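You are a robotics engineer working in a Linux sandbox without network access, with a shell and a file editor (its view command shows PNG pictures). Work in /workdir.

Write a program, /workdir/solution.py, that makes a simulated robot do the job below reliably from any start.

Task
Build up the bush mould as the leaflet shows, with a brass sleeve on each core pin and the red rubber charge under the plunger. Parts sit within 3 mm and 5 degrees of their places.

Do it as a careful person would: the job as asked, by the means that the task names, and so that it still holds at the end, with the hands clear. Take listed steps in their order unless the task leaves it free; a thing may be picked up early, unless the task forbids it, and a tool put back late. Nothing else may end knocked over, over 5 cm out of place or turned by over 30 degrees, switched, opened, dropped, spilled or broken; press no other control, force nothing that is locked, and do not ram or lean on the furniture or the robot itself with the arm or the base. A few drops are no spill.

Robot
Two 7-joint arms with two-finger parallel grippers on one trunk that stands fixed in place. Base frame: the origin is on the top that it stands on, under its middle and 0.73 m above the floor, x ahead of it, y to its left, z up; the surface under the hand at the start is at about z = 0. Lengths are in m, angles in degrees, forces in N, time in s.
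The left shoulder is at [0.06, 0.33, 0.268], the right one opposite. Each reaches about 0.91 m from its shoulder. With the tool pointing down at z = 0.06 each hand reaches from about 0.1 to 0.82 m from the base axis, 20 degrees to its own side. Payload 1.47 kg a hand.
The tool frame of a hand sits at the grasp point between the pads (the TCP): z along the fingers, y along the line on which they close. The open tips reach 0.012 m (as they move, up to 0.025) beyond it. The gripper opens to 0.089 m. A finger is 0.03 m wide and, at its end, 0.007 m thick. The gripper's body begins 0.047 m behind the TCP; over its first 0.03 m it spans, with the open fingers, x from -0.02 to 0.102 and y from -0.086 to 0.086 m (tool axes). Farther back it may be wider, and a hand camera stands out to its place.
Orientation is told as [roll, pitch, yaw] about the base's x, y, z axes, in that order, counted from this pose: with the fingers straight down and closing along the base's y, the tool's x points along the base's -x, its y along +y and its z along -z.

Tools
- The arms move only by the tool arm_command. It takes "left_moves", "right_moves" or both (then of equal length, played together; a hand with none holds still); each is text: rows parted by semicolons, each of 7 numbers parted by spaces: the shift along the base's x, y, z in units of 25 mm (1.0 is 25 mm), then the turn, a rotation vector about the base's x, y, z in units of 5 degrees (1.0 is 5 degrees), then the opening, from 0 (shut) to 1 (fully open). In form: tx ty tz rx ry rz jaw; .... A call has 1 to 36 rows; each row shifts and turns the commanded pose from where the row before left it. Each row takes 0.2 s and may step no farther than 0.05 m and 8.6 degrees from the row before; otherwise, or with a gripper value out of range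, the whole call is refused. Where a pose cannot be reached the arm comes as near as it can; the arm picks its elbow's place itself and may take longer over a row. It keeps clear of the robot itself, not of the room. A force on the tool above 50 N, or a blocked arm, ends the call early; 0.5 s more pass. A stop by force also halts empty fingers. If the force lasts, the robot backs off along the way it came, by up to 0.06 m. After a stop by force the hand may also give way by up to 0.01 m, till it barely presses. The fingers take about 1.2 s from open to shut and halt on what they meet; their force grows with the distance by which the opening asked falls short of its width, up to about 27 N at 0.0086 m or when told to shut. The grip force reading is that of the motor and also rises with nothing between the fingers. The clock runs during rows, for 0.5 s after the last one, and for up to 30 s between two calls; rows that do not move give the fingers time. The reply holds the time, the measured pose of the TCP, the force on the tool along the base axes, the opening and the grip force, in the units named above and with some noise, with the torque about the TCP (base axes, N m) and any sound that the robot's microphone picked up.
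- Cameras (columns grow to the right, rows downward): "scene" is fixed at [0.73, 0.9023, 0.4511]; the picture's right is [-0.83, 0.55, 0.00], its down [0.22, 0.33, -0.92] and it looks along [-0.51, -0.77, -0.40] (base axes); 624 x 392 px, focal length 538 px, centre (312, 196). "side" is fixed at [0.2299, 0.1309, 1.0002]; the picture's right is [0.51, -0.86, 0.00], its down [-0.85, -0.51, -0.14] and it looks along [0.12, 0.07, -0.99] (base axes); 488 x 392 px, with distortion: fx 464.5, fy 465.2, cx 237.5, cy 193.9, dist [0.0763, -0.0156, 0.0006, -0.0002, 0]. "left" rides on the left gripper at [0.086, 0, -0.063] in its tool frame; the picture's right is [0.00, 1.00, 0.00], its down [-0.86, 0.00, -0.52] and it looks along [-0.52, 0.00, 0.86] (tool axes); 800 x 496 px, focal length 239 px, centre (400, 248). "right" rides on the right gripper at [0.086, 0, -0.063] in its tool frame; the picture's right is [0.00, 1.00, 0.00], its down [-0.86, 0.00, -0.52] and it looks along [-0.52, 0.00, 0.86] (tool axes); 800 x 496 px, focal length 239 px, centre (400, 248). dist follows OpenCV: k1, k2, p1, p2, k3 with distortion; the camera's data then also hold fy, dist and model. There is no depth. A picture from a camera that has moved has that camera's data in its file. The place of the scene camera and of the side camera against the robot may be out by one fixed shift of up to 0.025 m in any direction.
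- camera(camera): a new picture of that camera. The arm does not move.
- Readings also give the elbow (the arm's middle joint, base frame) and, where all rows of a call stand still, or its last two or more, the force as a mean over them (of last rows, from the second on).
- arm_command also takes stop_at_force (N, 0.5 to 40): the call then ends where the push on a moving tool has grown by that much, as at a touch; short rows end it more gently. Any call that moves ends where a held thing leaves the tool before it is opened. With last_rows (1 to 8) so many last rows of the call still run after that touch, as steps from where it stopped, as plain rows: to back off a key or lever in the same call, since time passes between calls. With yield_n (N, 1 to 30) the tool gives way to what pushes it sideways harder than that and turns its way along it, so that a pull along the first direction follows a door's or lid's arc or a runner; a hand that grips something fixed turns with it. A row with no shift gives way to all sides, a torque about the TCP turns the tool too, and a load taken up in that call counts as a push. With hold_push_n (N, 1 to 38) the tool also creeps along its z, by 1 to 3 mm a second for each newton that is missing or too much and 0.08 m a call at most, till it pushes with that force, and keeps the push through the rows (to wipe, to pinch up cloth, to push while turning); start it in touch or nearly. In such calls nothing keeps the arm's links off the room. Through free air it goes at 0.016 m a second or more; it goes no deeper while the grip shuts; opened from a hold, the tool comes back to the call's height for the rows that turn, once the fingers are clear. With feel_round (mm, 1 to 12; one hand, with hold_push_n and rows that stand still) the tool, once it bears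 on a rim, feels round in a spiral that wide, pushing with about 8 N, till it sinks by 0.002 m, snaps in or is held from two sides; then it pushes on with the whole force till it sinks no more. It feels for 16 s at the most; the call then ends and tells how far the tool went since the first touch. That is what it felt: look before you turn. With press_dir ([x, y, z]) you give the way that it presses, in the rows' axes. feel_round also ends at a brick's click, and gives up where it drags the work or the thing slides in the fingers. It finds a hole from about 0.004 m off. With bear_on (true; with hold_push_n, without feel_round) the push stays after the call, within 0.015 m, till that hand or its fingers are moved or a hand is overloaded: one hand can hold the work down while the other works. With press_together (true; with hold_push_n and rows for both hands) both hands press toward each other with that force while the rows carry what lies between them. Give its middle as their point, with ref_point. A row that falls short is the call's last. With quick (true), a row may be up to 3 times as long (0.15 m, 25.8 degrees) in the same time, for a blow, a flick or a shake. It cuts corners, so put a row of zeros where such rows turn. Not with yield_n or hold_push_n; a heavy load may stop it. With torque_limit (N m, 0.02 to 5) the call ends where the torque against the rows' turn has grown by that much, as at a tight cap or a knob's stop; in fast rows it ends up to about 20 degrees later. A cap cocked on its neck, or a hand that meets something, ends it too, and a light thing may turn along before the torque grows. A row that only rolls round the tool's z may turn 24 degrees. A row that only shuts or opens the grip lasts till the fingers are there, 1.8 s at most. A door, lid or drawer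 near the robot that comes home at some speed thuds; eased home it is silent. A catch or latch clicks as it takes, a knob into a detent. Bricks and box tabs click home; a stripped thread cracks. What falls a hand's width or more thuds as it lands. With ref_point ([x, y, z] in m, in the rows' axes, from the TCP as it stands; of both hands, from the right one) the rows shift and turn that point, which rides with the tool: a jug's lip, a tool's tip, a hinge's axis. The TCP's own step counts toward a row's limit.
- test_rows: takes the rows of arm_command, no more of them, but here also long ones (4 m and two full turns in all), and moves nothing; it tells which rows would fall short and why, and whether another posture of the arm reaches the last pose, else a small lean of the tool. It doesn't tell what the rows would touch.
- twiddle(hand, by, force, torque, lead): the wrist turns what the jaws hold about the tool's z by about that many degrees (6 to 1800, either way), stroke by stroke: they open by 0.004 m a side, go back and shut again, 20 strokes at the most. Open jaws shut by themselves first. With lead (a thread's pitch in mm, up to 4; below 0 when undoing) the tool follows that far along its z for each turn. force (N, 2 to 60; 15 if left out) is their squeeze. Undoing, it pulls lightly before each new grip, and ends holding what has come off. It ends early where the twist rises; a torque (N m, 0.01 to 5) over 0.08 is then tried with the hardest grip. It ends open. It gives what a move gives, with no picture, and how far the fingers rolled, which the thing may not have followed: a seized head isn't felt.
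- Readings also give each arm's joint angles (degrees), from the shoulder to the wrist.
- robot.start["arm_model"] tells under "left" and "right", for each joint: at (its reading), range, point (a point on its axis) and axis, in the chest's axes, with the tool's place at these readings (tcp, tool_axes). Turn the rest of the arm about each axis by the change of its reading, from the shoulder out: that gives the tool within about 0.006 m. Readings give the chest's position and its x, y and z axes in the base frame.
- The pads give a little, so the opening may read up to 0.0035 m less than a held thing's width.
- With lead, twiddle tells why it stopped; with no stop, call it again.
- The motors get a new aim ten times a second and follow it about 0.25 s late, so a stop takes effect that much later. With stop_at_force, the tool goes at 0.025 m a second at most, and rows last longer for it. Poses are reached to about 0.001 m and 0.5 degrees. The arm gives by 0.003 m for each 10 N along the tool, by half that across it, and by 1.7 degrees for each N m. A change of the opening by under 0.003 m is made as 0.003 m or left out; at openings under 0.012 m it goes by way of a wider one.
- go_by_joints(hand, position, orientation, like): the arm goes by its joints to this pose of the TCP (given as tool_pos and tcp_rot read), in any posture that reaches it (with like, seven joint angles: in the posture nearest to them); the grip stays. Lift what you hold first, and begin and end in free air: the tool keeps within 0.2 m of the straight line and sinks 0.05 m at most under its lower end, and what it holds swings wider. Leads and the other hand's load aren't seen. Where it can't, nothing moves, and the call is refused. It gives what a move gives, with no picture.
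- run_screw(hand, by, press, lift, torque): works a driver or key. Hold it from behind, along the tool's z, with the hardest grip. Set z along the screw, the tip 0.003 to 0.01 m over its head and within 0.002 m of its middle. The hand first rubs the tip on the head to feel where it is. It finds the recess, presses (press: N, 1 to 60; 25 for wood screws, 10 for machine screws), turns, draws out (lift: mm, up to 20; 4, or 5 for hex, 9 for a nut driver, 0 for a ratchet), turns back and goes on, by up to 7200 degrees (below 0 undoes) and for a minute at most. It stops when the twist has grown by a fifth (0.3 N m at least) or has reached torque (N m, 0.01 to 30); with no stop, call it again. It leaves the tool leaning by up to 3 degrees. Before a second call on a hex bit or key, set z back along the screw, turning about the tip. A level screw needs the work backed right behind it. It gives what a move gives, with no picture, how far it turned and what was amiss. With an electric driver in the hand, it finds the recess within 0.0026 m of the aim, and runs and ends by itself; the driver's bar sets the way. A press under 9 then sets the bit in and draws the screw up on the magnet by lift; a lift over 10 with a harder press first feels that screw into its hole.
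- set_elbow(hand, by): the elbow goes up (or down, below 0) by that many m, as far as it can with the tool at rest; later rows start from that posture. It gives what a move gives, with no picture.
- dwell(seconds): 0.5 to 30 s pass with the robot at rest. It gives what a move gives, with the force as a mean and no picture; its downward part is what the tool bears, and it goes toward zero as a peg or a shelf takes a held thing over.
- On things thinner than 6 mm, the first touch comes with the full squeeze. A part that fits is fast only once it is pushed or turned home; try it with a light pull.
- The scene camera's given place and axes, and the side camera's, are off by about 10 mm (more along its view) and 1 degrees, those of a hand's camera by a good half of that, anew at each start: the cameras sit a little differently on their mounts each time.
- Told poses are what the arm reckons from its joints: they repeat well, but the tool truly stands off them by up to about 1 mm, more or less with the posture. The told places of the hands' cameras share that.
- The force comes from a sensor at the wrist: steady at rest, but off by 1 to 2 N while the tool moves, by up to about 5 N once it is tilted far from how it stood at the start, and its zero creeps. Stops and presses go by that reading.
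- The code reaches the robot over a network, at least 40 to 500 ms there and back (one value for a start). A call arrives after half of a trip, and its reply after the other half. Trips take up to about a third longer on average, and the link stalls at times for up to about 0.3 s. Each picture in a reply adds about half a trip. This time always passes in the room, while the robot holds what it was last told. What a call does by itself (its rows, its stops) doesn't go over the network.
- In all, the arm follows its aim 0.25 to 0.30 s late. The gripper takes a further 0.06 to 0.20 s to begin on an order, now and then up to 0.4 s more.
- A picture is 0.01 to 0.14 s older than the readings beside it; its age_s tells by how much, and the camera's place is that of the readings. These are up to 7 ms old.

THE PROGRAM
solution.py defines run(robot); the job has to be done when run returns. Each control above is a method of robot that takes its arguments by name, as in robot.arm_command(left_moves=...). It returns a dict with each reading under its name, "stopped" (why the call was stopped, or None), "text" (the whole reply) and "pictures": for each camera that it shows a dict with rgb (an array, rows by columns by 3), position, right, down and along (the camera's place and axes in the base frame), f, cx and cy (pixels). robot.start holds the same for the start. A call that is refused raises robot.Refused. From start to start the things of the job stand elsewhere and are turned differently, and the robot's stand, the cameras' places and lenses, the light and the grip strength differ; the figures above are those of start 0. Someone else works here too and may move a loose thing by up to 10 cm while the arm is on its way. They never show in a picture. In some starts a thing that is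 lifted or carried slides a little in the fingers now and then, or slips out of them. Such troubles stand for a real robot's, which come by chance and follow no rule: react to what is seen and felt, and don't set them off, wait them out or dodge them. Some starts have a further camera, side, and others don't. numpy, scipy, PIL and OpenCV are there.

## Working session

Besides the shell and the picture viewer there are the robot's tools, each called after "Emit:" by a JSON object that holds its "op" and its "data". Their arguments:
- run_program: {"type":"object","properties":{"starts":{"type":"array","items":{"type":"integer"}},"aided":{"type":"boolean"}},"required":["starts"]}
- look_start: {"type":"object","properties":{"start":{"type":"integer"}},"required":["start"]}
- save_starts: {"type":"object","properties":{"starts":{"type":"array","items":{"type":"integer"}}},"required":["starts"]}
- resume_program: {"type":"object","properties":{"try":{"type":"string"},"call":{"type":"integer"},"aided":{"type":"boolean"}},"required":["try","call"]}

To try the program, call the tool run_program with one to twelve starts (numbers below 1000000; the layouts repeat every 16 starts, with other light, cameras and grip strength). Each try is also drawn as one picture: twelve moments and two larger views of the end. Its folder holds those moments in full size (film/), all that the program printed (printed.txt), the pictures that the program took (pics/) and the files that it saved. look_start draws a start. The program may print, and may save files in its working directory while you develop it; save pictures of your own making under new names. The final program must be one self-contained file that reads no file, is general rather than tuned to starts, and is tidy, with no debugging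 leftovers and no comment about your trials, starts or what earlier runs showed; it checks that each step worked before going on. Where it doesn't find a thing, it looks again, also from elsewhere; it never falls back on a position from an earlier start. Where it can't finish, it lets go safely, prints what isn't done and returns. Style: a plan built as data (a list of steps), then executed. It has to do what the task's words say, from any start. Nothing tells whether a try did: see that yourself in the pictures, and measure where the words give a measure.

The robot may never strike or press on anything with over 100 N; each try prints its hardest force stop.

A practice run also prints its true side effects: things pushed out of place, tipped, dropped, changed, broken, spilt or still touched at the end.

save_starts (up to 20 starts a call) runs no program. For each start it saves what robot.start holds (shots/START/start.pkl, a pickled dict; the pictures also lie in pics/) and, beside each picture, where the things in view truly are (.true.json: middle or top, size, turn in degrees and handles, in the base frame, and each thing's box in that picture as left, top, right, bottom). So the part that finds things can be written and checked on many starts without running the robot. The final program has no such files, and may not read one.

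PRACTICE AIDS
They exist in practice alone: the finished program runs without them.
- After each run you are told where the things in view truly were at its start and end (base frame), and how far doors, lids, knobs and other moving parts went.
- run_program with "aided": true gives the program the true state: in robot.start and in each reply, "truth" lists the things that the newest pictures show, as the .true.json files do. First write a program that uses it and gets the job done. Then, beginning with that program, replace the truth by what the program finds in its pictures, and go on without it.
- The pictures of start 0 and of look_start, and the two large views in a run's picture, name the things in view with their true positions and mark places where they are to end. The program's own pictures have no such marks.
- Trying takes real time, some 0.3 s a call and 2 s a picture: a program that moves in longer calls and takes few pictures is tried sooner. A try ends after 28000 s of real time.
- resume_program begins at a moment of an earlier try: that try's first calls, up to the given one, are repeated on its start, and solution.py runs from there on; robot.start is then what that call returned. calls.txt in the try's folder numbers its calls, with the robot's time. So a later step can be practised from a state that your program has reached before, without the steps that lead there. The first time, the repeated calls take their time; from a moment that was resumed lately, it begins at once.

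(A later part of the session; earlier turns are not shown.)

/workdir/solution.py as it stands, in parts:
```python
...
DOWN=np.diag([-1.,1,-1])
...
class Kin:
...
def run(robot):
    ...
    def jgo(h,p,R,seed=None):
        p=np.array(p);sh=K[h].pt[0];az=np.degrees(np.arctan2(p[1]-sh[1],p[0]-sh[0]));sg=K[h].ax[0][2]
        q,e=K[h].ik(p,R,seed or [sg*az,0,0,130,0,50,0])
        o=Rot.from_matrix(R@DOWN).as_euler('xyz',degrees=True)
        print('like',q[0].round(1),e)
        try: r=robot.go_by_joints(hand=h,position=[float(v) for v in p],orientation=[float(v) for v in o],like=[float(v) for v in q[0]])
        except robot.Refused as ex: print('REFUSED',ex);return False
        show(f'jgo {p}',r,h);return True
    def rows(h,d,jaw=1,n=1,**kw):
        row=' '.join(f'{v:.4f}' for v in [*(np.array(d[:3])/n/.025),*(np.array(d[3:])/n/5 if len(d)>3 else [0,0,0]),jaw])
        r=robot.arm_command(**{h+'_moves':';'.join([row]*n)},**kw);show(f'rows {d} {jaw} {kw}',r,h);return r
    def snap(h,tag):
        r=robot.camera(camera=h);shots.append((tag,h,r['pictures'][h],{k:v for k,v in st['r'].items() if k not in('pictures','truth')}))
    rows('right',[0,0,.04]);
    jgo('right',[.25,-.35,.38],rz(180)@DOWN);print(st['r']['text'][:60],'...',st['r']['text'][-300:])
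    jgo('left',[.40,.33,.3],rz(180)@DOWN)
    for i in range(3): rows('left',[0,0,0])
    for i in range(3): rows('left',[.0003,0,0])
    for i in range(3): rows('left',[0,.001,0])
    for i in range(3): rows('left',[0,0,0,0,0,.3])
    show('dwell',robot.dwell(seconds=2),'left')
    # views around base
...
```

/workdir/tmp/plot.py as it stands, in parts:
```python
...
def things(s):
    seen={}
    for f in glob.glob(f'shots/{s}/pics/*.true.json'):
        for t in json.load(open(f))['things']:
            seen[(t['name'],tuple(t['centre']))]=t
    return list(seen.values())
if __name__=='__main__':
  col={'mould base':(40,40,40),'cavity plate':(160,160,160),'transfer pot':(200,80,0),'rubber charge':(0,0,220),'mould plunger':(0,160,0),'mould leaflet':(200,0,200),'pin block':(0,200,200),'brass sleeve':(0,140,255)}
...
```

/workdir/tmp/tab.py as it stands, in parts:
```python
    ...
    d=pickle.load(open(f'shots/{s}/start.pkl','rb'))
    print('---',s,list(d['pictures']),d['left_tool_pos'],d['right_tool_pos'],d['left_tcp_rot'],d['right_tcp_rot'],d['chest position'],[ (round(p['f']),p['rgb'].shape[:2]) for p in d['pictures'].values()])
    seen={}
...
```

View /workdir/tmp/a.png

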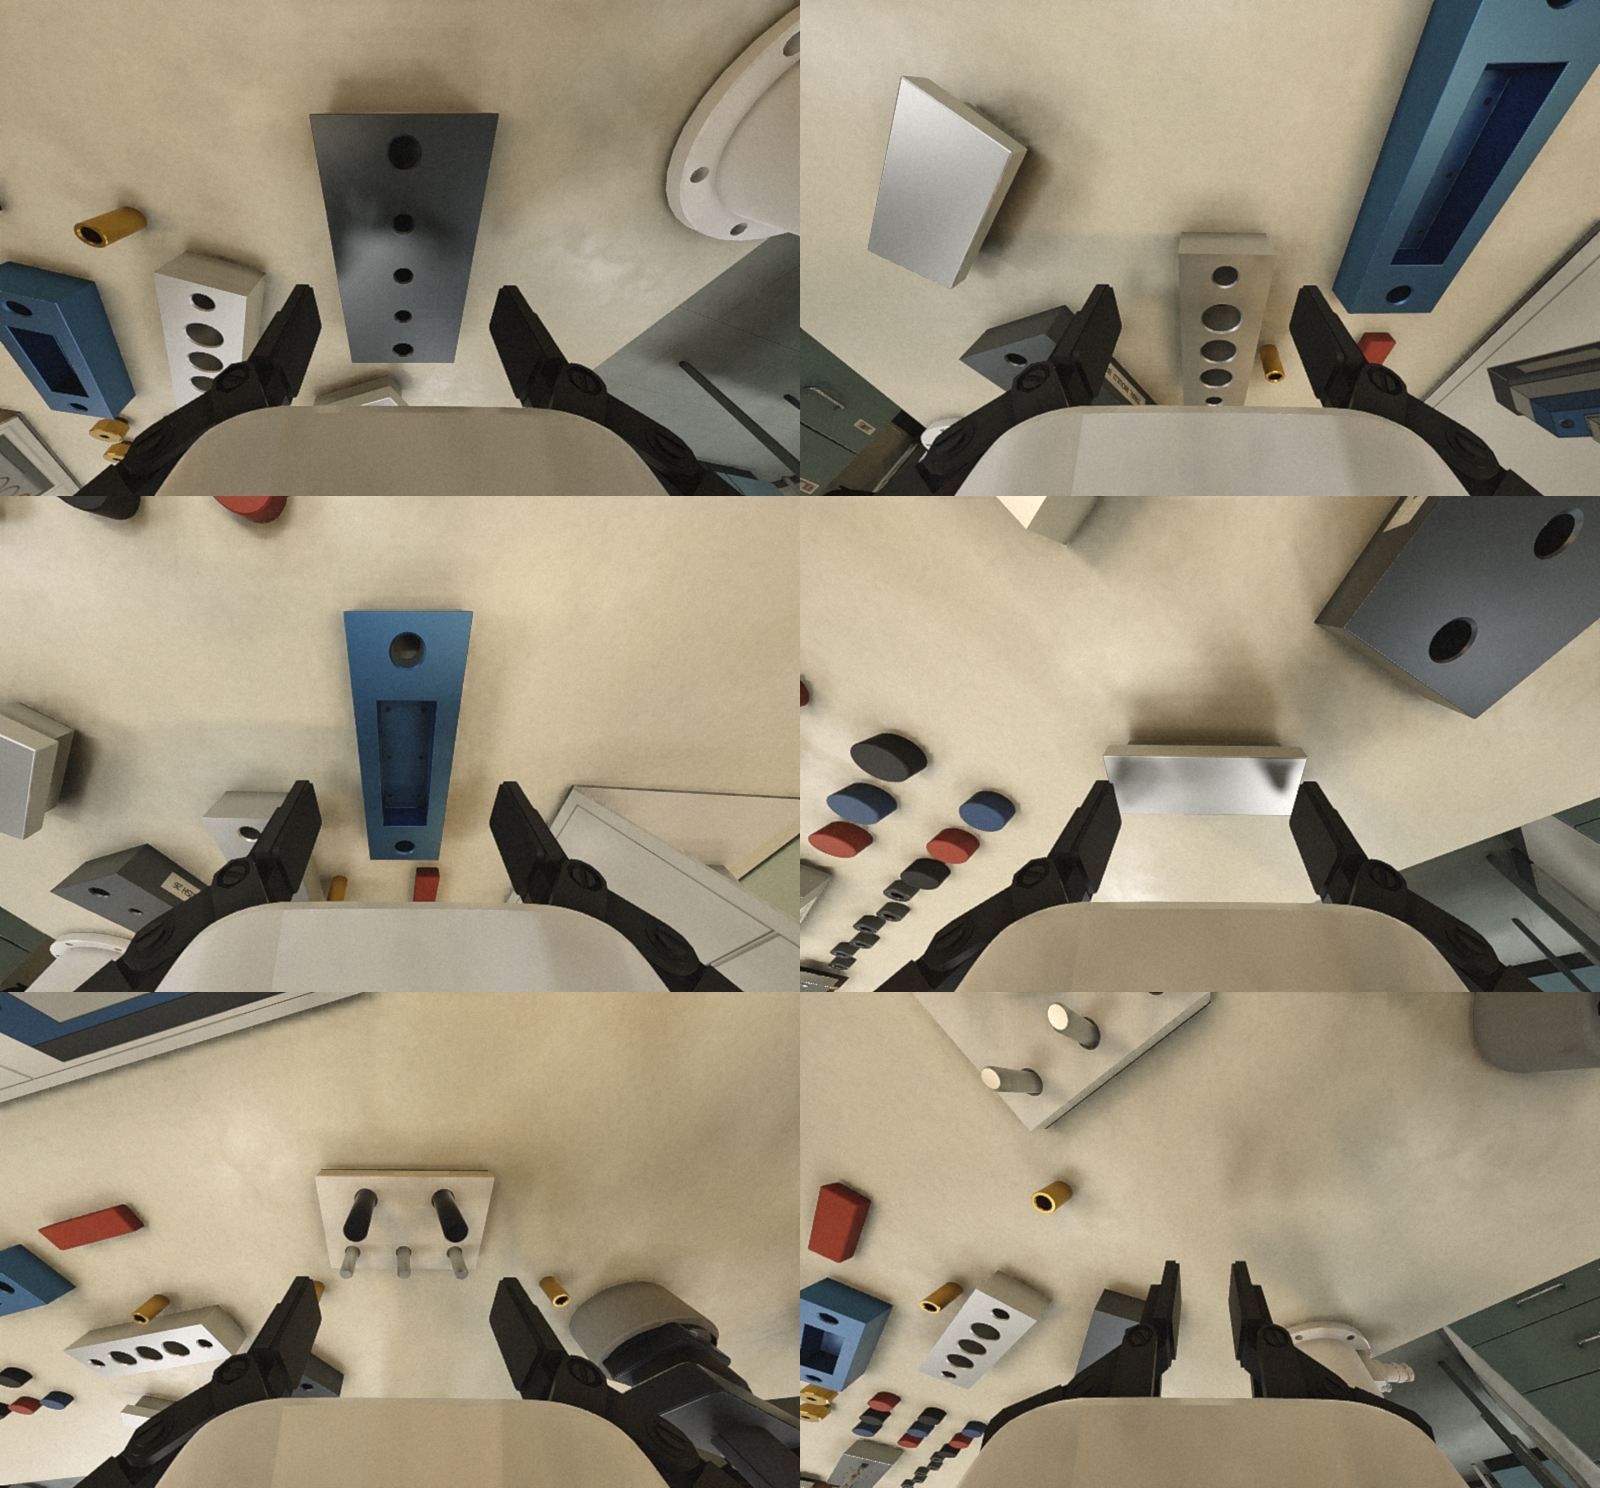

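```bash
cd /workdir; mkdir -p src; cat > tmp/vis0.py <<'E'
import numpy as np, cv2
from scipy.spatial.transform import Rotation as Rot
def rz(d): return Rot.from_euler('z',d,degrees=True).as_matrix()
def rv(v): return Rot.from_rotvec(v).as_matrix()
class V:
    def __init__(s,pic):
        s.p0=np.array(pic['position']);s.R0=Rot.from_matrix(np.c_[pic['right'],pic['down'],pic['along']]).as_matrix()
        s.f=pic['f'];s.c=np.array([pic['cx'],pic['cy']])-.5;s.rgb=pic['rgb']
        s.im=cv2.GaussianBlur(np.log(pic['rgb'].astype(np.float32)+25),(0,0),.7)
    def pose(s,cal): return s.p0+s.R0@cal[:3],s.R0@rv(cal[3:6])
    def proj(s,P,cal):
        p,R=s.pose(cal);X=(P-p)@R;return X[...,:2]/X[...,2:]*s.f+s.c
    def ortho(s,cal,c,yaw,z,w,h,res=1e-4*2):
        u,v=np.meshgrid(np.arange(-w/2,w/2,res),np.arange(-h/2,h/2,res))
        P=np.stack([u,v,0*u],-1)@rz(yaw).T+[c[0],c[1],z]
        q=s.proj(P,cal).astype(np.float32)
        return cv2.remap(s.rgb,q[...,0],q[...,1],cv2.INTER_CUBIC)
def rect(l,w,z,step=.004):
    P=[];T=[]
    for sg in(1,-1):
        for x in np.arange(-l/2+step/2,l/2,step):P.append([x,sg*w/2,z]);T.append([1,0,0])
        for y in np.arange(-w/2+step/2,w/2,step):P.append([sg*l/2,y,z]);T.append([0,1,0])
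    return np.array(P),np.array(T,float)
def search(v,q,n,L):
    d=np.arange(-L,L+.01,.5);t=np.c_[-n[:,1],n[:,0]]
    pr=0
    for o in(-1.5,0,1.5):
        g=(q[:,None]+d[None,:,None]*n[:,None]+o*t[:,None]).astype(np.float32)
        pr=pr+cv2.remap(v.im,g[...,0],g[...,1],cv2.INTER_LINEAR)/3
    g=np.linalg.norm(pr[:,2:]-pr[:,:-2],axis=2)
    k=np.clip(np.argmax(g*np.exp(-.5*(d[1:-1]/L)**2*2),1),1,g.shape[1]-2);i=np.arange(len(q))
    a,b,c=g[i,k-1],g[i,k],g[i,k+1]
    return d[1:-1][k]+.5*np.clip(.5*(a-c)/np.minimum(a-2*b+c,-1e-6),-1,1),b
E
cat > tmp/cal0.py <<'E'
import sys; sys.path.insert(0,'tmp')
from vis0 import *
import pickle
from scipy.optimize import least_squares
np.set_printoptions(precision=4,suppress=True,linewidth=160)
S=pickle.load(open('runs/003_start0/shots.pkl','rb'))
Vs=[V(s[2]) if s[1]=='left' else None for s in S]
obj={'base':([.283,.317,66],.17,.08,.028,range(8)),'pot':([.587,.29,-134],.17,.054,.024,[8,9,10,11,12]),'plate':([.423,.28,-136],.17,.054,.026,[3,9,15,20,21]),'plunger':([.399,.461,-176],.104,.042,.027,[8,9,13,14])}
x=np.r_[np.zeros(6),np.concatenate([o[0] for o in obj.values()])]
def pts(x,k,P): a=x[6+3*k:9+3*k];return P@rz(a[2]).T+[a[0],a[1],0]
for L in(14,10,8,6,4,3,2,2):
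    M=[]
    for k,(nm,o) in enumerate(obj.items()):
        if L>8 and k>1: continue
        P,T=rect(*o[1:4])
        for i in o[4]:
            v=Vs[i];q=v.proj(pts(x,k,P),x);t=v.proj(pts(x,k,P+T*1e-3),x)-q;t/=np.linalg.norm(t,axis=1)[:,None];n=np.c_[-t[:,1],t[:,0]]
            ok=(q[:,0]>10)&(q[:,0]<790)&(q[:,1]>10)&((q[:,1]<262)|((q[:,1]<380)&(abs(q[:,0]-405)<70)&(i<17)))
            if ok.sum()<3: continue
            d,g=search(v,q[ok],n[ok],L);good=g>.05
            M.append((k,v,P[ok][good],n[ok][good],(q[ok]+d[:,None]*n[ok])[good],i))
    f=lambda x:np.concatenate([((v.proj(pts(x,k,P),x)-tg)*n).sum(1) for k,v,P,n,tg,i in M])
    r=least_squares(f,x,loss='cauchy',f_scale=L/5,x_scale=np.r_[[.001]*3,[.005]*3,[.001,.001,.3]*4]);x=r.x
print(x[:3]*1000,np.degrees(x[3:6]),x[6:].reshape(-1,3),np.median(abs(r.fun)))
for k,v,P,n,tg,i in M: print(k,i,len(P),np.median(abs(((v.proj(pts(x,k,P),x)-tg)*n).sum(1))).round(2),end=' | ')
pickle.dump(x,open('tmp/x0.pkl','wb'))
ims=[]
def grid(im):
    im=im.copy();h,w=im.shape[:2]
    for a in range(-90,91,10):
        u=int(w/2+a*5);cv2.line(im,(u,0),(u,8),(255,0,0));cv2.putText(im,str(a),(u-8,20),0,.35,(255,0,0))
    for a in range(-40,41,10):
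        u=int(h/2+a*5);cv2.line(im,(0,u),(8,u),(255,0,0))
    return im
for k,i,z in[(0,3,.028),(0,1,.028),(1,10,.024),(1,11,.024),(2,9,.026),(2,20,.026)]:
    a=x[6+3*k:9+3*k];ims.append(grid(Vs[i].ortho(x,a,a[2],z,.19,.09)))
ims=[(255*(im/255.)**.7).astype(np.uint8) for im in ims]
cv2.imwrite('tmp/a.png',np.vstack([np.hstack(ims[i:i+2]) for i in(0,2,4)])[...,::-1])
E
python3 tmp/cal0.py
```

```text
[ -2.9293   5.6811 -13.2632] [ 0.1634 -0.1369 -0.4621] [[   0.2831    0.317    66.5842]
 [   0.5865    0.2895 -133.8383]
 [   0.4225    0.2794 -135.5699]
 [   0.3983    0.4613 -176.0531]] 0.2233732637280639
0 0 107 0.26 | 0 1 82 0.22 | 0 2 124 0.22 | 0 3 123 0.21 | 0 4 124 0.21 | 0 5 123 0.15 | 0 6 114 0.24 | 0 7 89 0.17 | 1 8 47 0.19 | 1 9 53 0.19 | 1 10 110 0.16 | 1 11 73 0.41 | 1 12 110 0.18 | 2 3 2 0.26 | 2 9 62 0.19 | 3 8 57 0.48 | 3 13 70 0.98 | 3 14 39 0.49 | 
```

View /workdir/tmp/a.png

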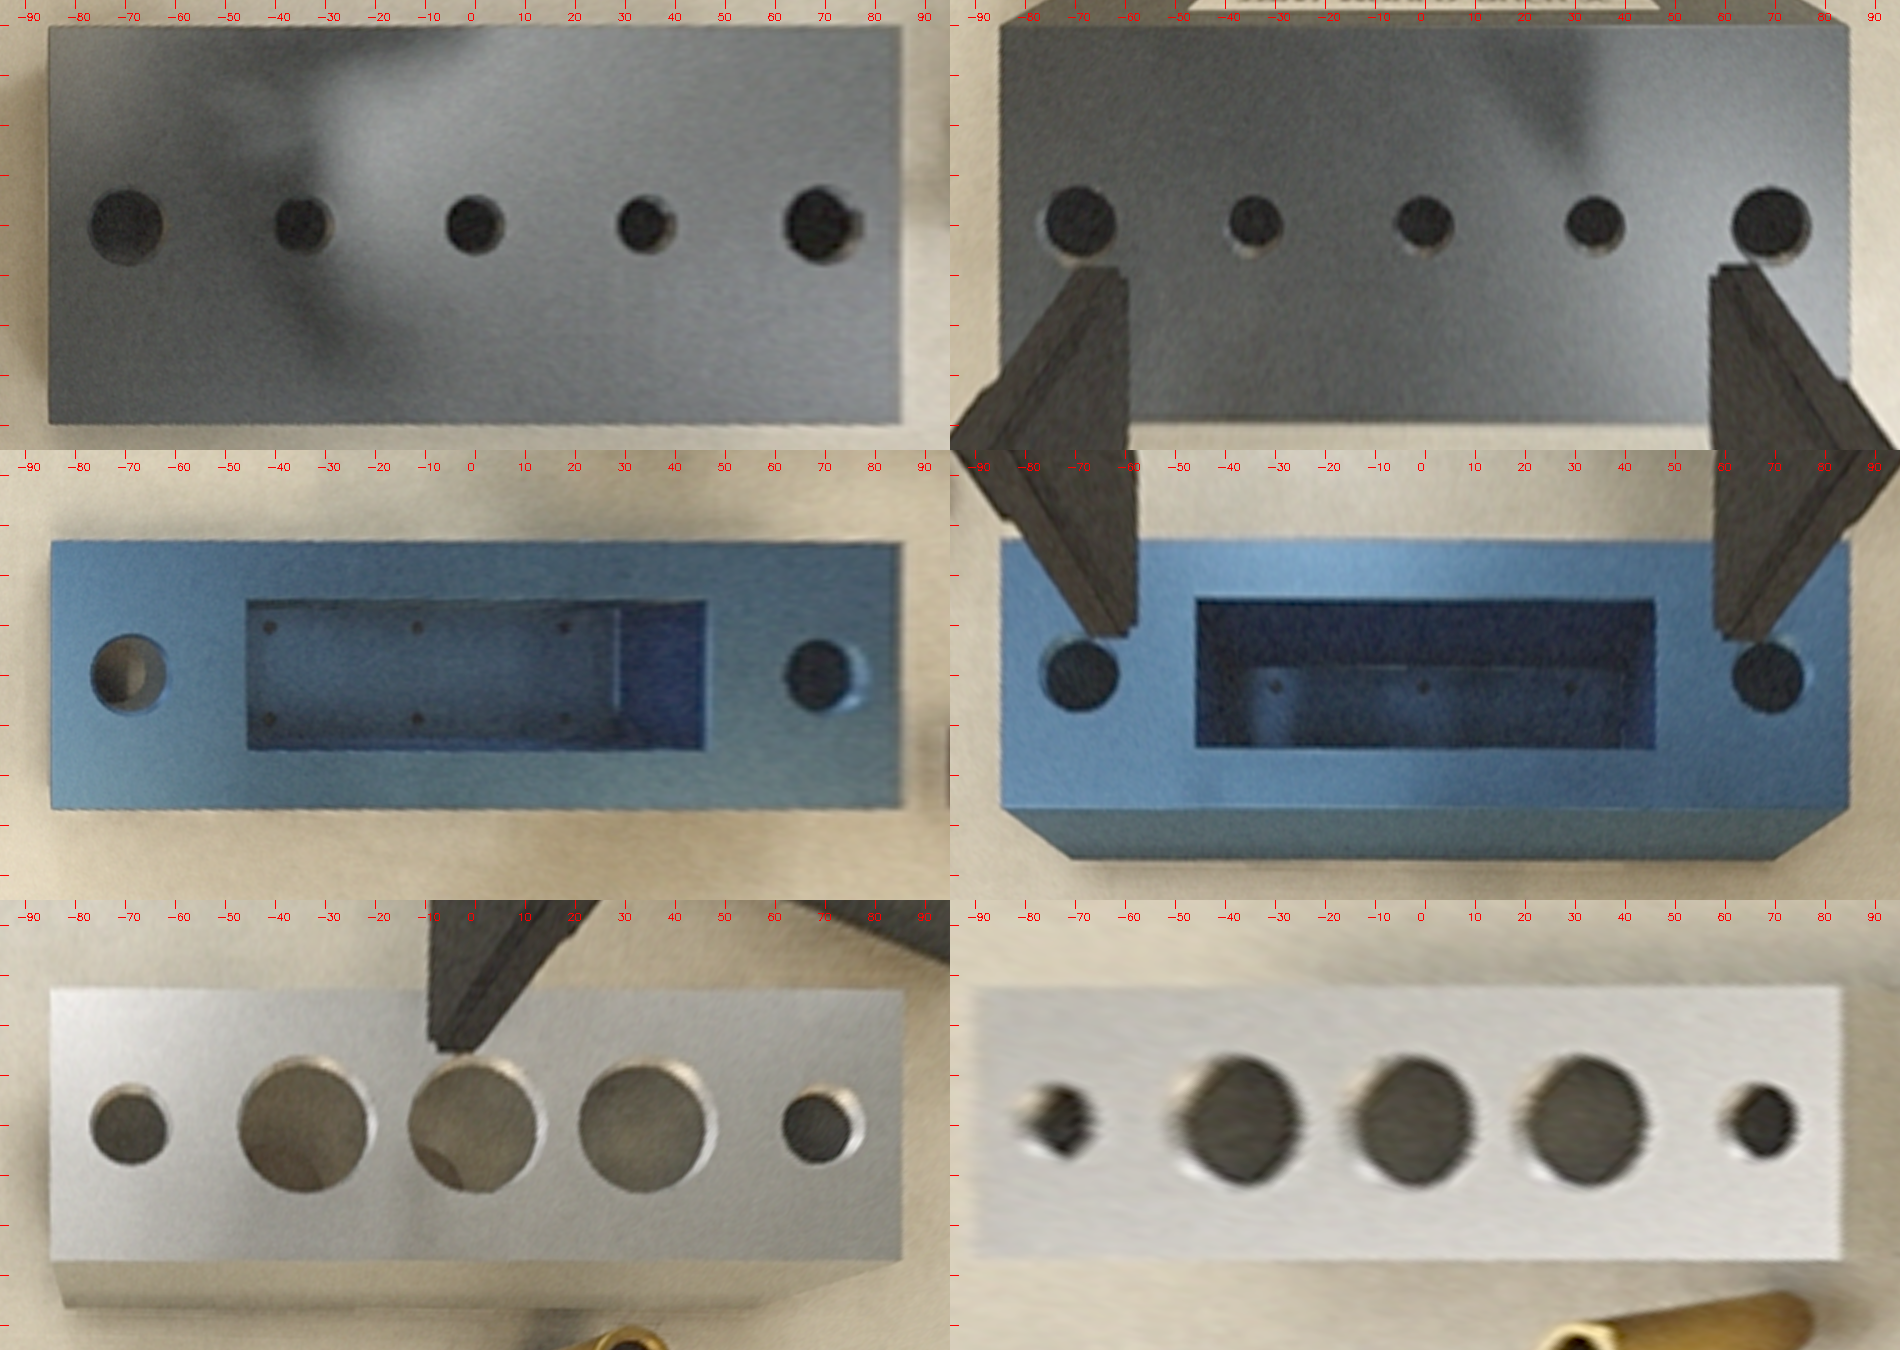

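```bash
cd /workdir; cat > tmp/m1.py <<'E'
import sys; sys.path.insert(0,'tmp')
from vis0 import *
import pickle
S=pickle.load(open('runs/003_start0/shots.pkl','rb'))
Vs=[V(s[2]) if s[1]=='left' else None for s in S]
S2=pickle.load(open('runs/002_start0/shots.pkl','rb'))
V2=[V(s[1]['pictures']['left']) for s in S2]
x=pickle.load(open('tmp/x0.pkl','rb'))
def plane(v,o,ex,ey,w,h,res,step=10,g=.8):
    u,vv=np.meshgrid(np.arange(-w/2,w/2,res),np.arange(-h/2,h/2,res))
    P=np.array(o)+u[...,None]*np.array(ex)+vv[...,None]*np.array(ey)
    q=v.proj(P,x).astype(np.float32);im=cv2.remap(v.rgb,q[...,0],q[...,1],cv2.INTER_CUBIC)
    im=(255*(im/255.)**g).astype(np.uint8);H,W=im.shape[:2]
    for a in range(-500,500,step):
        u=int(W/2+a*1e-3/res);cv2.line(im,(u,0),(u,8),(255,0,0));cv2.putText(im,str(a),(u-8,20),0,.35,(255,0,0))
        u=int(H/2+a*1e-3/res);cv2.line(im,(0,u),(8,u),(255,0,0));cv2.putText(im,str(a),(10,u+4),0,.35,(255,0,0))
    return im
if __name__=='__main__':
  R=rz(-176.05);c=np.array([.3983,.4613,0])
  a=[plane(V2[4],c+R@[0,.021,.014],R[:,0],[0,0,-1],.12,.05,2e-4,5) , plane(V2[4],c+R@[0,.014,.014],R[:,0],[0,0,-1],.12,.05,2e-4,5),plane(V2[4],c+[0,0,.027],R[:,0],R[:,1],.12,.05,2e-4,5)]
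  b=[plane(Vs[10],c+R@[-.052,0,.014],R[:,1],[0,0,-1],.12,.05,2e-4,5),plane(Vs[10],c+R@[-.045,0,.014],R[:,1],[0,0,-1],.12,.05,2e-4,5),plane(Vs[13],c+[0,0,.027],R[:,0],R[:,1],.12,.05,2e-4,5)]
  R=rz(-150);c=np.array([.262,.015,0])
  d=[plane(v,c+[0,0,z],R[:,0],R[:,1],.15,.11,2.5e-4) for v,z in((V2[16],.018),(Vs[15],.018),(Vs[16],.018))]
  R=rz(66.58);c=np.array([.2831,.317,.028])
  e=[plane(Vs[3],c+R@[-.069,0,0],R[:,0],R[:,1],.03,.02,5e-5,2,.5),plane(V2[10],c+R@[.069,0,0],R[:,0],R[:,1],.03,.02,5e-5,2,.5),plane(V2[10],c+R@[.034,0,0],R[:,0],R[:,1],.03,.02,5e-5,2,.5)]
  cv2.imwrite('tmp/a.png',np.vstack([np.hstack([i[:,:600] for i in r]) for r in(a,b,d,e)])[...,::-1])
E
python3 tmp/m1.py
```

```text
(no output)
```

View /workdir/tmp/a.png

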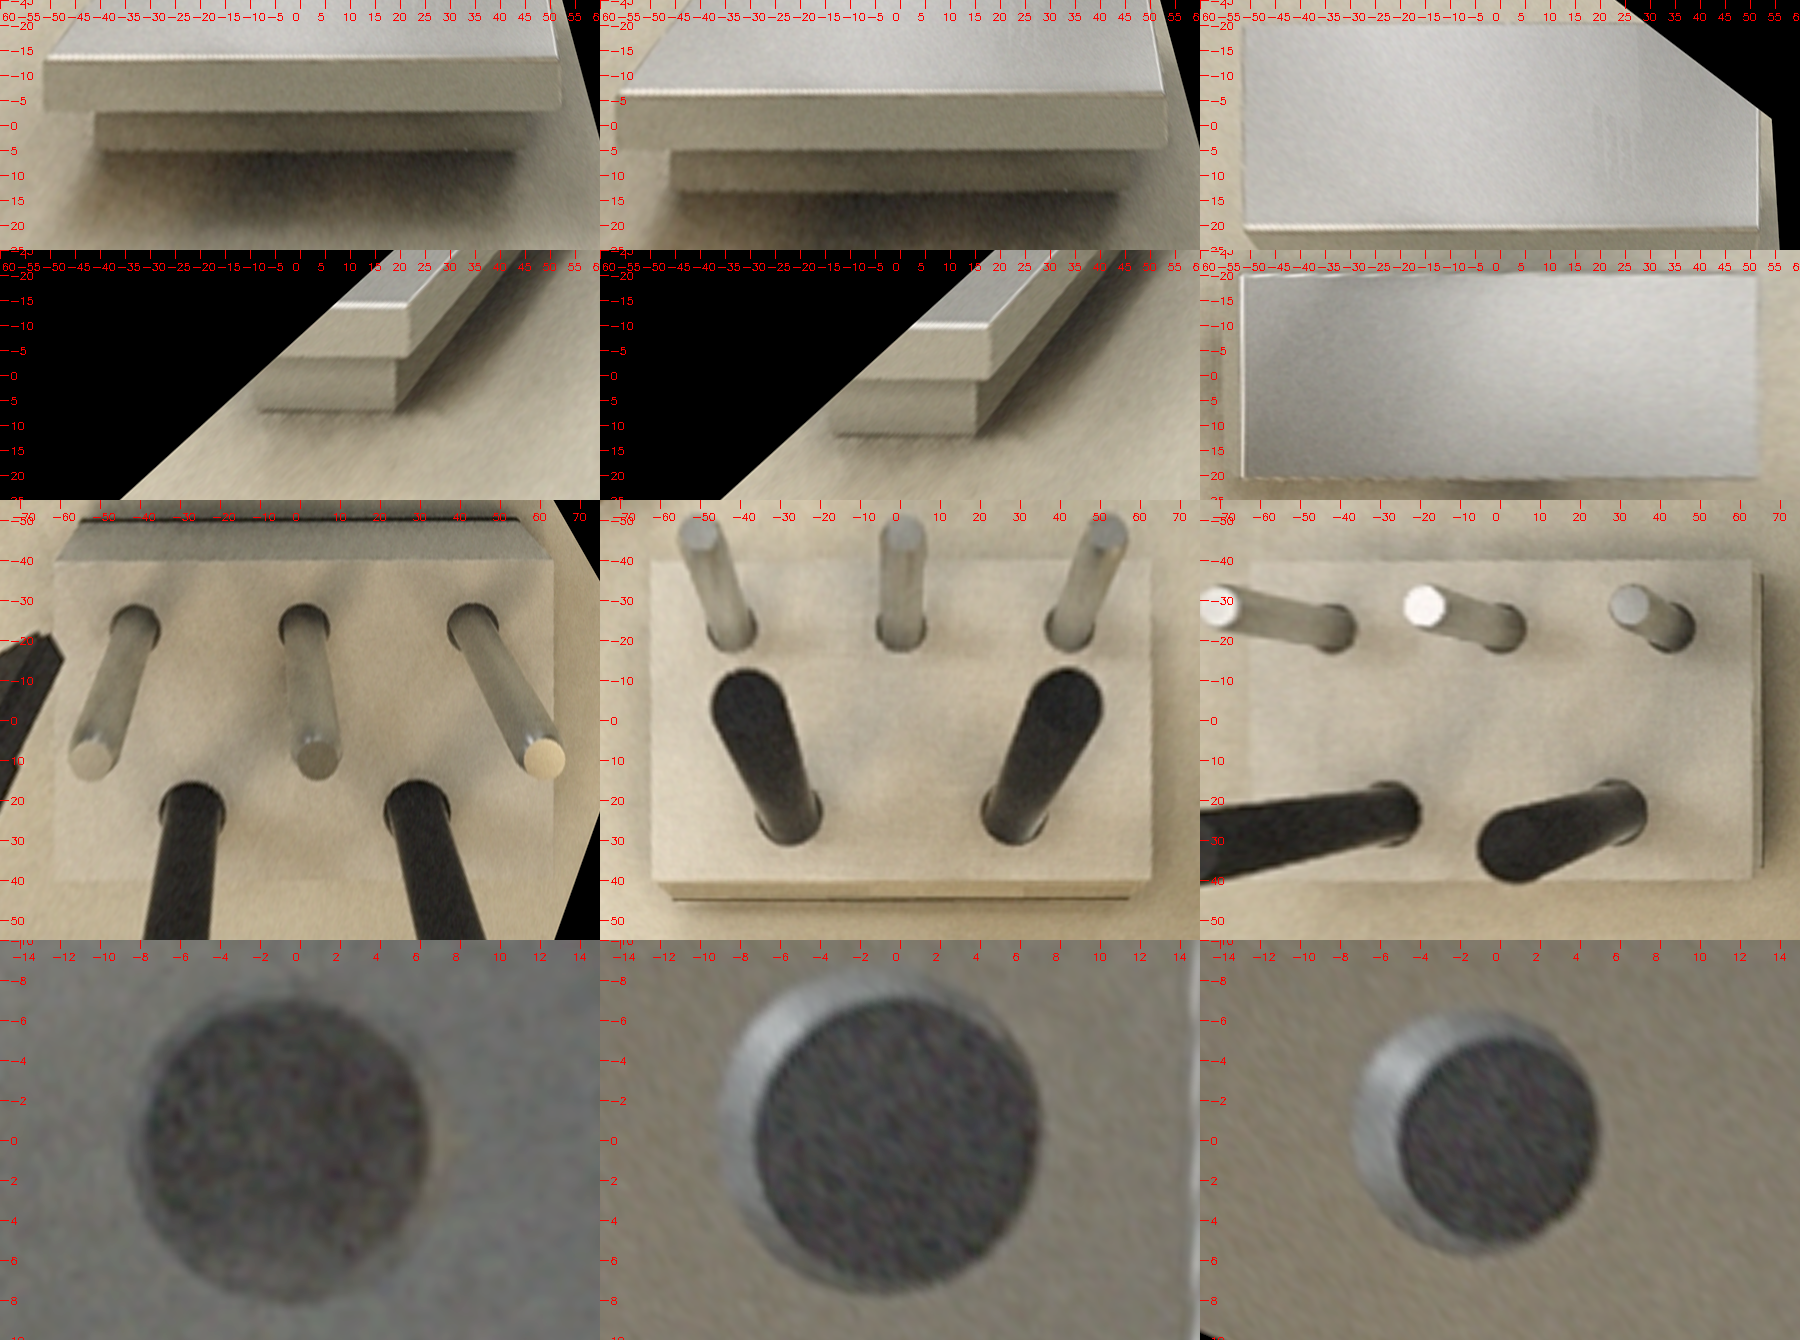

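```bash
cd /workdir; cat > tmp/m2.py <<'E'
import sys; sys.path.insert(0,'tmp')
from m1 import *
import m1,json
from plot import things
ims=[]
m1.x=np.zeros(6)
for s in(7,4):
    d=pickle.load(open(f'shots/{s}/start.pkl','rb'));t=[t for t in things(s) if t['name']=='mould leaflet'][0]
    v=V(d['pictures']['scene']);R=rz(t['yaw']);c=np.array([*t['centre'][:2],0])
    # back-project
    print(s,t, (v.p0-c)@R)
m1.x=x
R=rz(-138);c=np.array([.564,-.027,0])
d=pickle.load(open(f'shots/0/start.pkl','rb'))
for ang in(62,):
  a=np.radians(ang);up=R@[0,np.cos(a),np.sin(a)]
  for v in(V(d['pictures']['left']),V2[15]):
    ims.append(plane(v,c+R@[0,-.0965,0]+up*.15,-R[:,0]*-1,-up,.5,.36,6e-4,20))
ims2=[plane(V2[21],c,R[:,0],-R[:,1],.5,.36,6e-4,20),plane(Vs[10],c,R[:,0],-R[:,1],.5,.36,6e-4,20)]
cv2.imwrite('tmp/a.png',np.vstack([np.hstack(ims),np.hstack(ims2)])[...,::-1])
im=[cv2.resize(S[i][2]['rgb'][y:y+260,u:u+260],None,fx=2.5,fy=2.5,interpolation=cv2.INTER_CUBIC) for i,u,y in((18,230,20),(23,230,20),(24,300,40))]
cv2.imwrite('tmp/b.png',np.hstack(im)[...,::-1])
E
python3 tmp/m2.py
```

```text
7 {'name': 'mould leaflet', 'centre': [0.64, -0.27, 0.133], 'size': [0.42, 0.193, 0.265], 'yaw': 178.0, 'tilt': 0, 'foot_top_z': [0.0, 0.265], 'box': [0, 205, 248, 496]} [-0.45772437 -0.86690244  0.2937    ]
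4 {'name': 'mould leaflet', 'centre': [0.658, 0.063, 0.133], 'size': [0.42, 0.193, 0.265], 'yaw': -140.0, 'tilt': 0, 'foot_top_z': [0.0, 0.265], 'box': [0, 173, 296, 496]} [-0.60053798 -0.87251025  0.3461    ]
```

View /workdir/tmp/a.png

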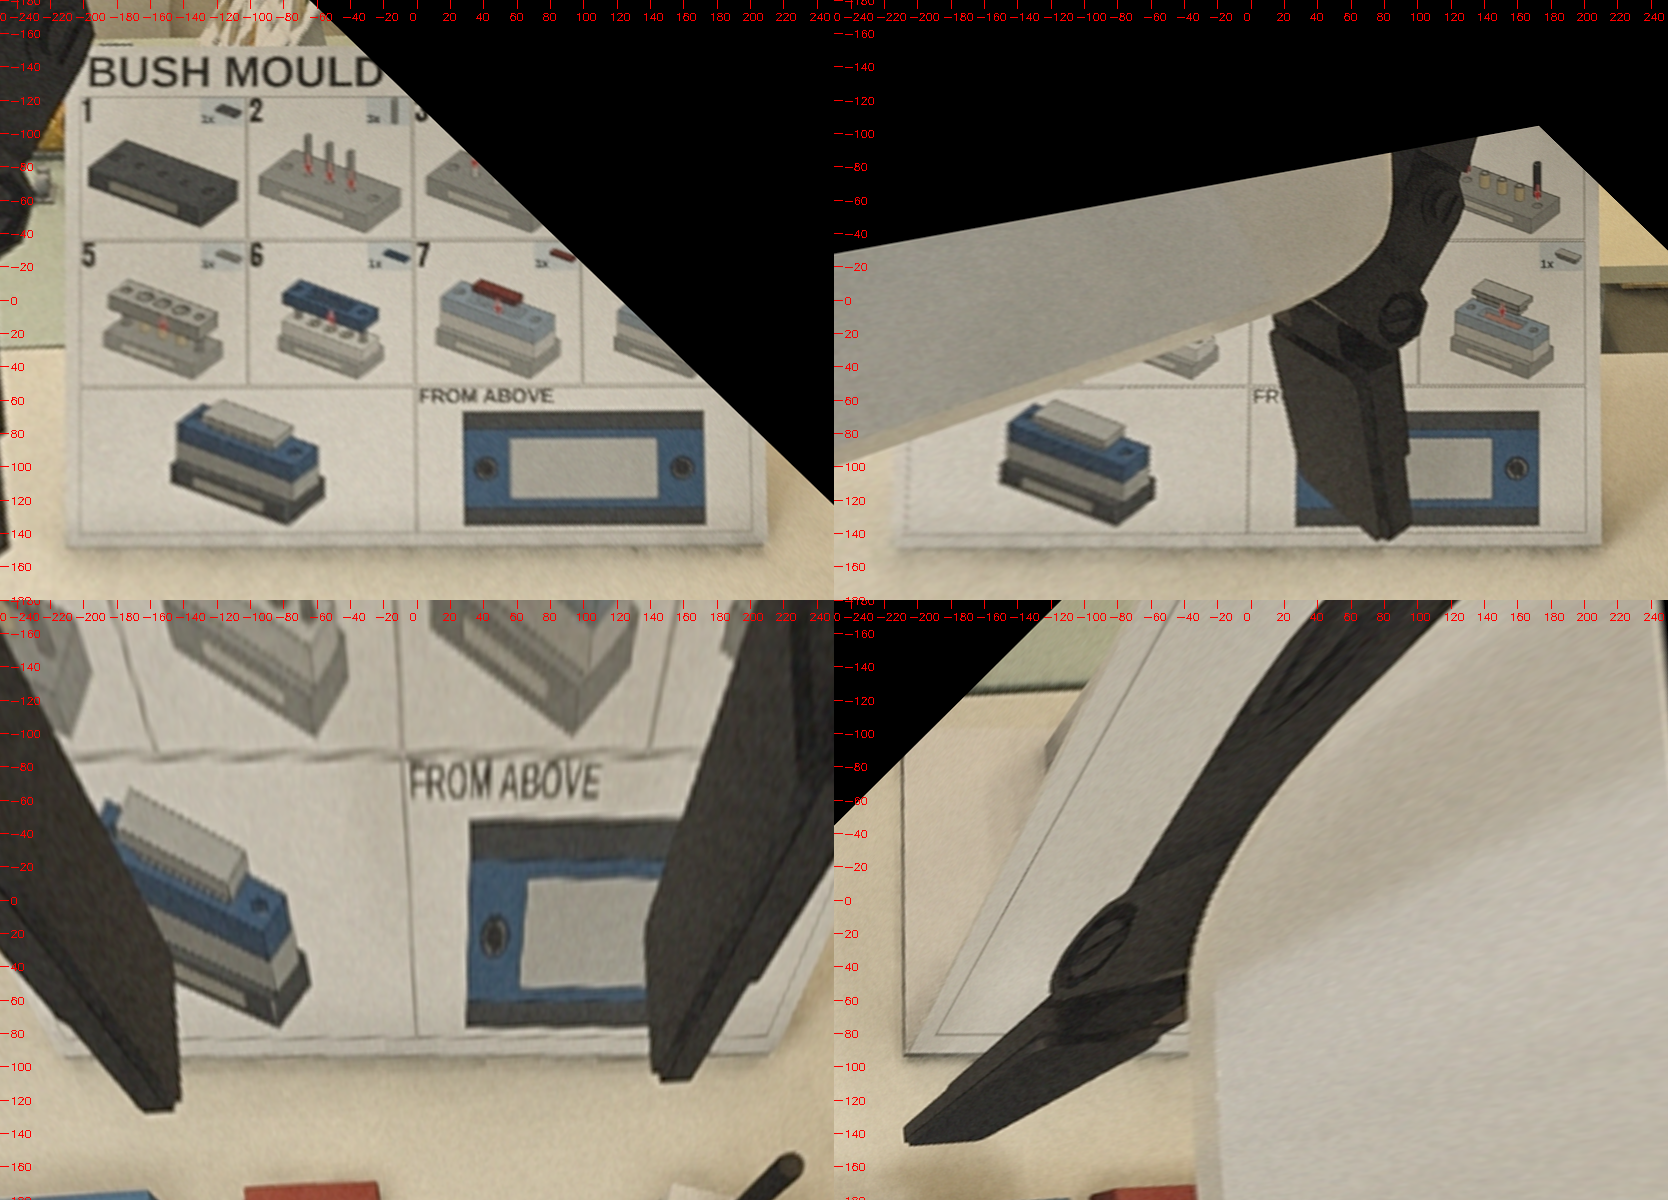

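View /workdir/tmp/b.png

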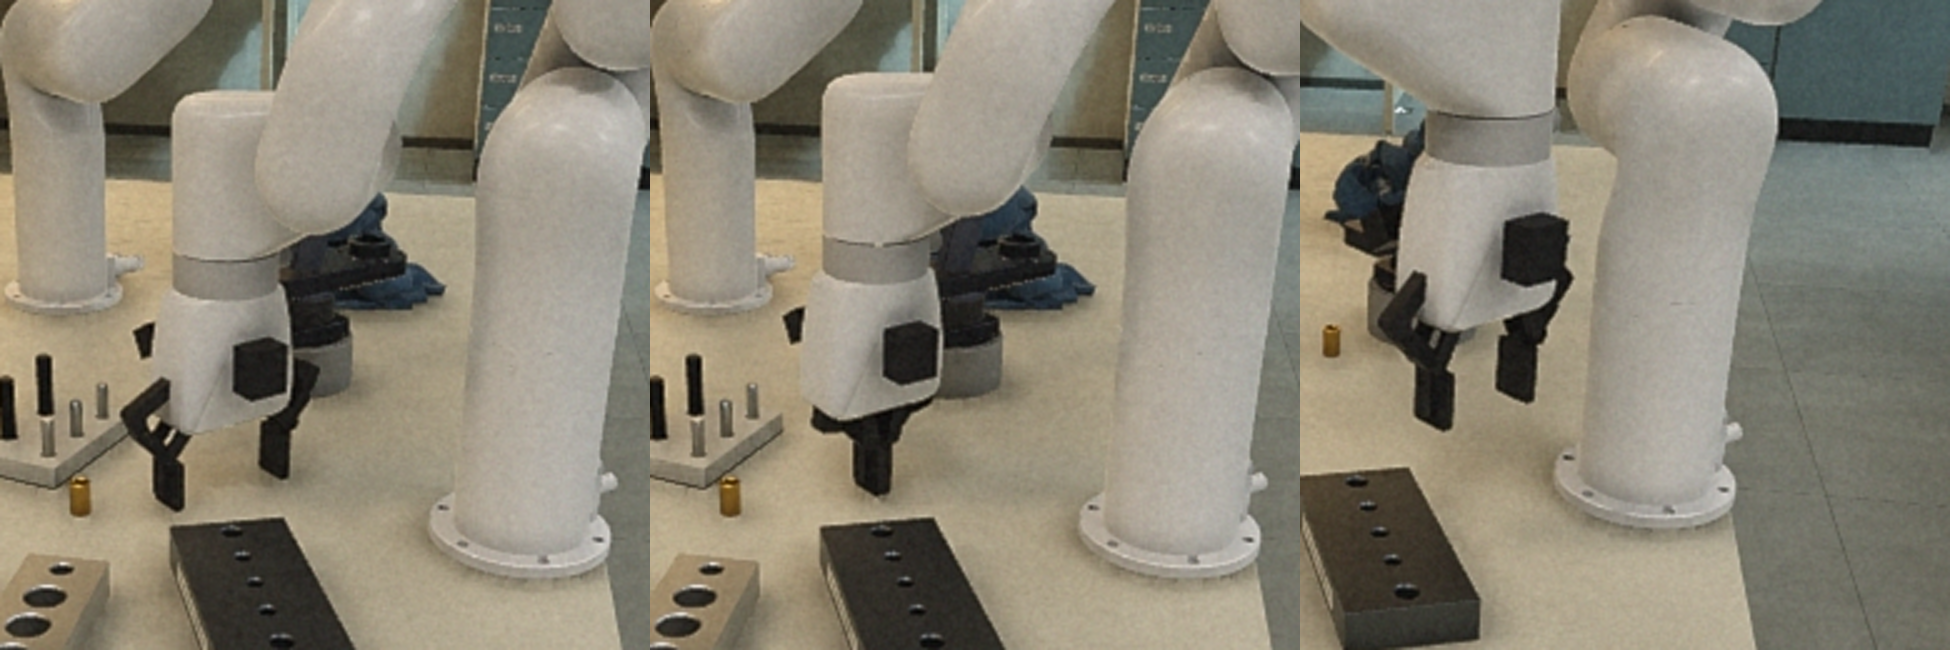

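```bash
cd /workdir; python3 - <<'E'
s=open('solution.py').read()
i=s.index("    rows('right',[0,0,.04]);")
open('tmp/explore_head.py','w').write(s[:i])
s=s[:i]+'''    rows('right',[0,0,.08],n=2);rows('left',[0,0,.06],n=2)
    jgo('left',[.30,.33,.3],rz(180)@DOWN)
    jgo('right',[.25,-.2,.36],rz(180)@DOWN)
    snap('right','mast0')
    jgo('right',[.25,-.1,.2],rz(180)@DOWN);snap('right','mast1')
    Rx=np.array([[0,0,1.],[1,0,0],[0,1,0]]).T
    jgo('right',[.25,-.15,.3],Rx,[-60,0,0,100,90,90,0])
    for yaw in(180,90,-90):
        jgo('left',[.25,.13,.2],rz(yaw)@DOWN)
        for jaw in(1,.6,.25):
            rows('left',[0,0,0],jaw);snap('right',f'g{yaw}_{jaw}')
    jgo('left',[.3,.4,.3],rz(180)@DOWN)
    Rx=np.array([[0,0,1.],[0,1,0],[-1,0,0]]).T
    jgo('right',[.25,-.3,.35],rz(180)@DOWN)
    Ry=Rot.from_euler('y',50,degrees=True).as_matrix()
    if jgo('left',[.3,.0,.2],Ry@rz(180)@DOWN): snap('left','mast2')
    jgo('left',[.3,.3,.3],rz(180)@DOWN)
    if jgo('left',[.13,.16,.2],rz(-90)@Rot.from_euler('y',-35,degrees=True).as_matrix()@DOWN): snap('left','mast3')
    jgo('left',[.22,.13,.2],rz(-130)@DOWN);snap('left','mast4')
    pickle.dump(shots,open('shots.pkl','wb'))
'''
open('solution.py','w').write(s)
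E
```

```text
(no output)
```

Emit:
{"op": "run_program", "data": {"starts": [11], "aided": true}}

```text
start 11: the program ran to its end; ended at 63 s after 38 calls; force stops 0; side effects: none; picture: runs/004_start11/film.png
truly, at the start (base frame, m): mould base middle [0.38, 0.252, 0.014], turned 29.0 degrees; core pin middle [0.311, 0.128, 0.026], turned 131.0 degrees; core pin middle [0.279, 0.101, 0.026], turned 131.0 degrees; core pin middle [0.248, 0.073, 0.026], turned 131.0 degrees; guide pin middle [0.331, 0.084, 0.036], turned 131.0 degrees; guide pin middle [0.288, 0.047, 0.036], turned 131.0 degrees; brass sleeve middle [0.489, 0.185, 0.013], turned -124.0 degrees; brass sleeve middle [0.095, 0.155, 0.013], turned -171.0 degrees; brass sleeve middle [0.422, 0.072, 0.013], turned -64.0 degrees; cavity plate middle [0.54, 0.393, 0.013], turned -127.0 degrees; transfer pot middle [0.615, 0.273, 0.012], turned -126.0 degrees; rubber charge middle [0.355, 0.377, 0.006], turned -163.0 degrees; mould plunger middle [0.433, 0.538, 0.014], turned -108.0 degrees; mould leaflet middle [0.657, 0.055, 0.133], turned -133.0 degrees; pin block middle [0.295, 0.083, 0.009], turned -139.0 degrees; rubber puck middle [0.583, 0.548, 0.006], turned 135.0 degrees
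truly, at the end (base frame, m): mould base middle [0.38, 0.252, 0.014], turned 29.0 degrees; core pin middle [0.311, 0.128, 0.026], turned 131.0 degrees; core pin middle [0.279, 0.101, 0.026], turned 131.0 degrees; core pin middle [0.248, 0.073, 0.026], turned 131.0 degrees; guide pin middle [0.331, 0.084, 0.036], turned 131.0 degrees; guide pin middle [0.288, 0.047, 0.036], turned 131.0 degrees; brass sleeve middle [0.489, 0.185, 0.013], turned -124.0 degrees; brass sleeve middle [0.095, 0.155, 0.013], turned -171.0 degrees; brass sleeve middle [0.422, 0.072, 0.013], turned -64.0 degrees; cavity plate middle [0.54, 0.393, 0.013], turned -127.0 degrees; transfer pot middle [0.615, 0.273, 0.012], turned -126.0 degrees; rubber charge middle [0.355, 0.377, 0.006], turned -163.0 degrees; mould plunger middle [0.433, 0.538, 0.014], turned -108.0 degrees; pin block middle [0.295, 0.083, 0.009], turned -139.0 degrees
1
like [ 46.5 -38.5  -0.  154.9  -0.   63.6 -43.5] [0.]
jgo [0.25 0.13 0.2 ] 25.6 [0.2503, 0.1299, 0.2001] [-0.1, 0.0, 89.8] None [46.8, -38.5, -0.2, 155.0, -0.2, 63.5, -43.5] [-0.3, 0.1, 0.0] 0.0221 0.0
rows [0, 0, 0] 1 {} 27.5 [0.2503, 0.1299, 0.2] [-0.1, 0.0, 89.8] None [46.8, -38.5, -0.2, 155.0, -0.2, 63.5, -43.5] [-0.1, 0.1, -0.1] 0.0888 0.0
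rows [0, 0, 0] 0.6 {} 29.2 [0.2503, 0.1299, 0.2] [-0.1, 0.0, 89.8] None [46.8, -38.5, -0.2, 155.0, -0.2, 63.5, -43.5] [-0.2, 0.2, 0.1] 0.0528 0.0
rows [0, 0, 0] 0.25 {} 30.9 [0.2503, 0.1299, 0.2] [-0.1, 0.0, 89.8] None [46.8, -38.5, -0.2, 155.0, -0.2, 63.5, -43.5] [0.1, -0.1, -0.1] 0.0221 0.2
like [ 46.5 -38.5   0.  155.    0.   63.6 136.5] [0.]
jgo [0.25 0.13 0.2 ] 35.5 [0.2504, 0.1301, 0.2004] [0.2, 0.1, -90.2] None [43.0, -38.6, 3.2, 154.9, 2.0, 63.6, 134.4] [-0.2, -0.4, 0.0] 0.0221 0.1
rows [0, 0, 0] 1 {} 37.4 [0.2505, 0.13, 0.2005] [0.2, 0.1, -90.2] None [43.0, -38.6, 3.2, 154.9, 2.0, 63.6, 134.4] [-0.4, -0.4, 0.1] 0.0888 0.0
rows [0, 0, 0] 0.6 {} 39.1 [0.2505, 0.13, 0.2004] [0.2, 0.1, -90.2] None [43.0, -38.6, 3.2, 154.9, 2.0, 63.6, 134.4] [-0.2, -0.3, 0.3] 0.0528 0.0
rows [0, 0, 0] 0.25 {} 40.7 [0.2505, 0.13, 0.2004] [0.2, 0.1, -90.2] None [43.0, -38.6, 3.2, 154.9, 2.0, 63.6, 134.4] [-0.2, -0.3, -0.2] 0.0221 0.0
like [-16.3 -46.2  -0.  142.7   0.   83.5 -16.3] [0.]
jgo [0.3 0.4 0.3] 44.8 [0.3, 0.4002, 0.3001] [0.1, 0.1, -180.0] None [-15.8, -46.2, -0.4, 142.7, -0.1, 83.4, -16.1] [-0.2, -0.3, -0.3] 0.0221 0.0
like [  9.  -55.9   0.  138.5  -0.   97.5   9. ] [0.]
jgo [ 0.25 -0.3   0.35] 48.5 [0.2502, -0.2999, 0.35] [0.0, -0.2, -180.0] None [8.5, -55.7, 0.2, 138.4, 0.2, 97.5, 8.6] [0.1, -0.1, -0.3] 0.0888 0.1
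like [ 36.9  20.6  -0.  101.3  27.9 100.4  31.2] [0.]
jgo [0.3 0.  0.2] 51.5 [0.3008, 0.0007, 0.1999] [-0.3, -49.9, -179.8] None [37.1, 20.7, -0.4, 101.2, 27.8, 100.5, 31.2] [-0.4, -0.1, 0.1] 0.0221 0.0
like [  7.1 -48.    0.  143.6   0.   84.4   7.1] [0.]
jgo [0.3 0.3 0.3] 54.7 [0.3005, 0.2996, 0.2998] [0.2, 0.0, 179.8] None [6.9, -47.9, 0.1, 143.6, 0.2, 84.3, 6.7] [-0.2, -0.2, 0.0] 0.0221 0.1
like [  16.9 -117.5   -0.   184.8   33.8   99.3  116.5] [0.]
jgo [0.13 0.16 0.2 ] 58.5 [0.1299, 0.16, 0.2001] [-0.1, -35.1, -89.8] None [107.9, -76.3, -21.1, 167.8, 149.9, -53.8, 17.0] [0.2, -0.1, -0.4] 0.0221 0.0
like [ 51.3 -43.7   0.  157.8   0.   65.9 101.3] [0.]
jgo [0.22 0.13 0.2 ] 62.5 [0.2203, 0.1299, 0.1998] [-0.1, -0.1, -130.0] None [48.4, -43.5, 2.5, 157.7, 2.0, 65.8, 99.5] [-0.5, -0.4, -0.2] 0.0221 0.0
```

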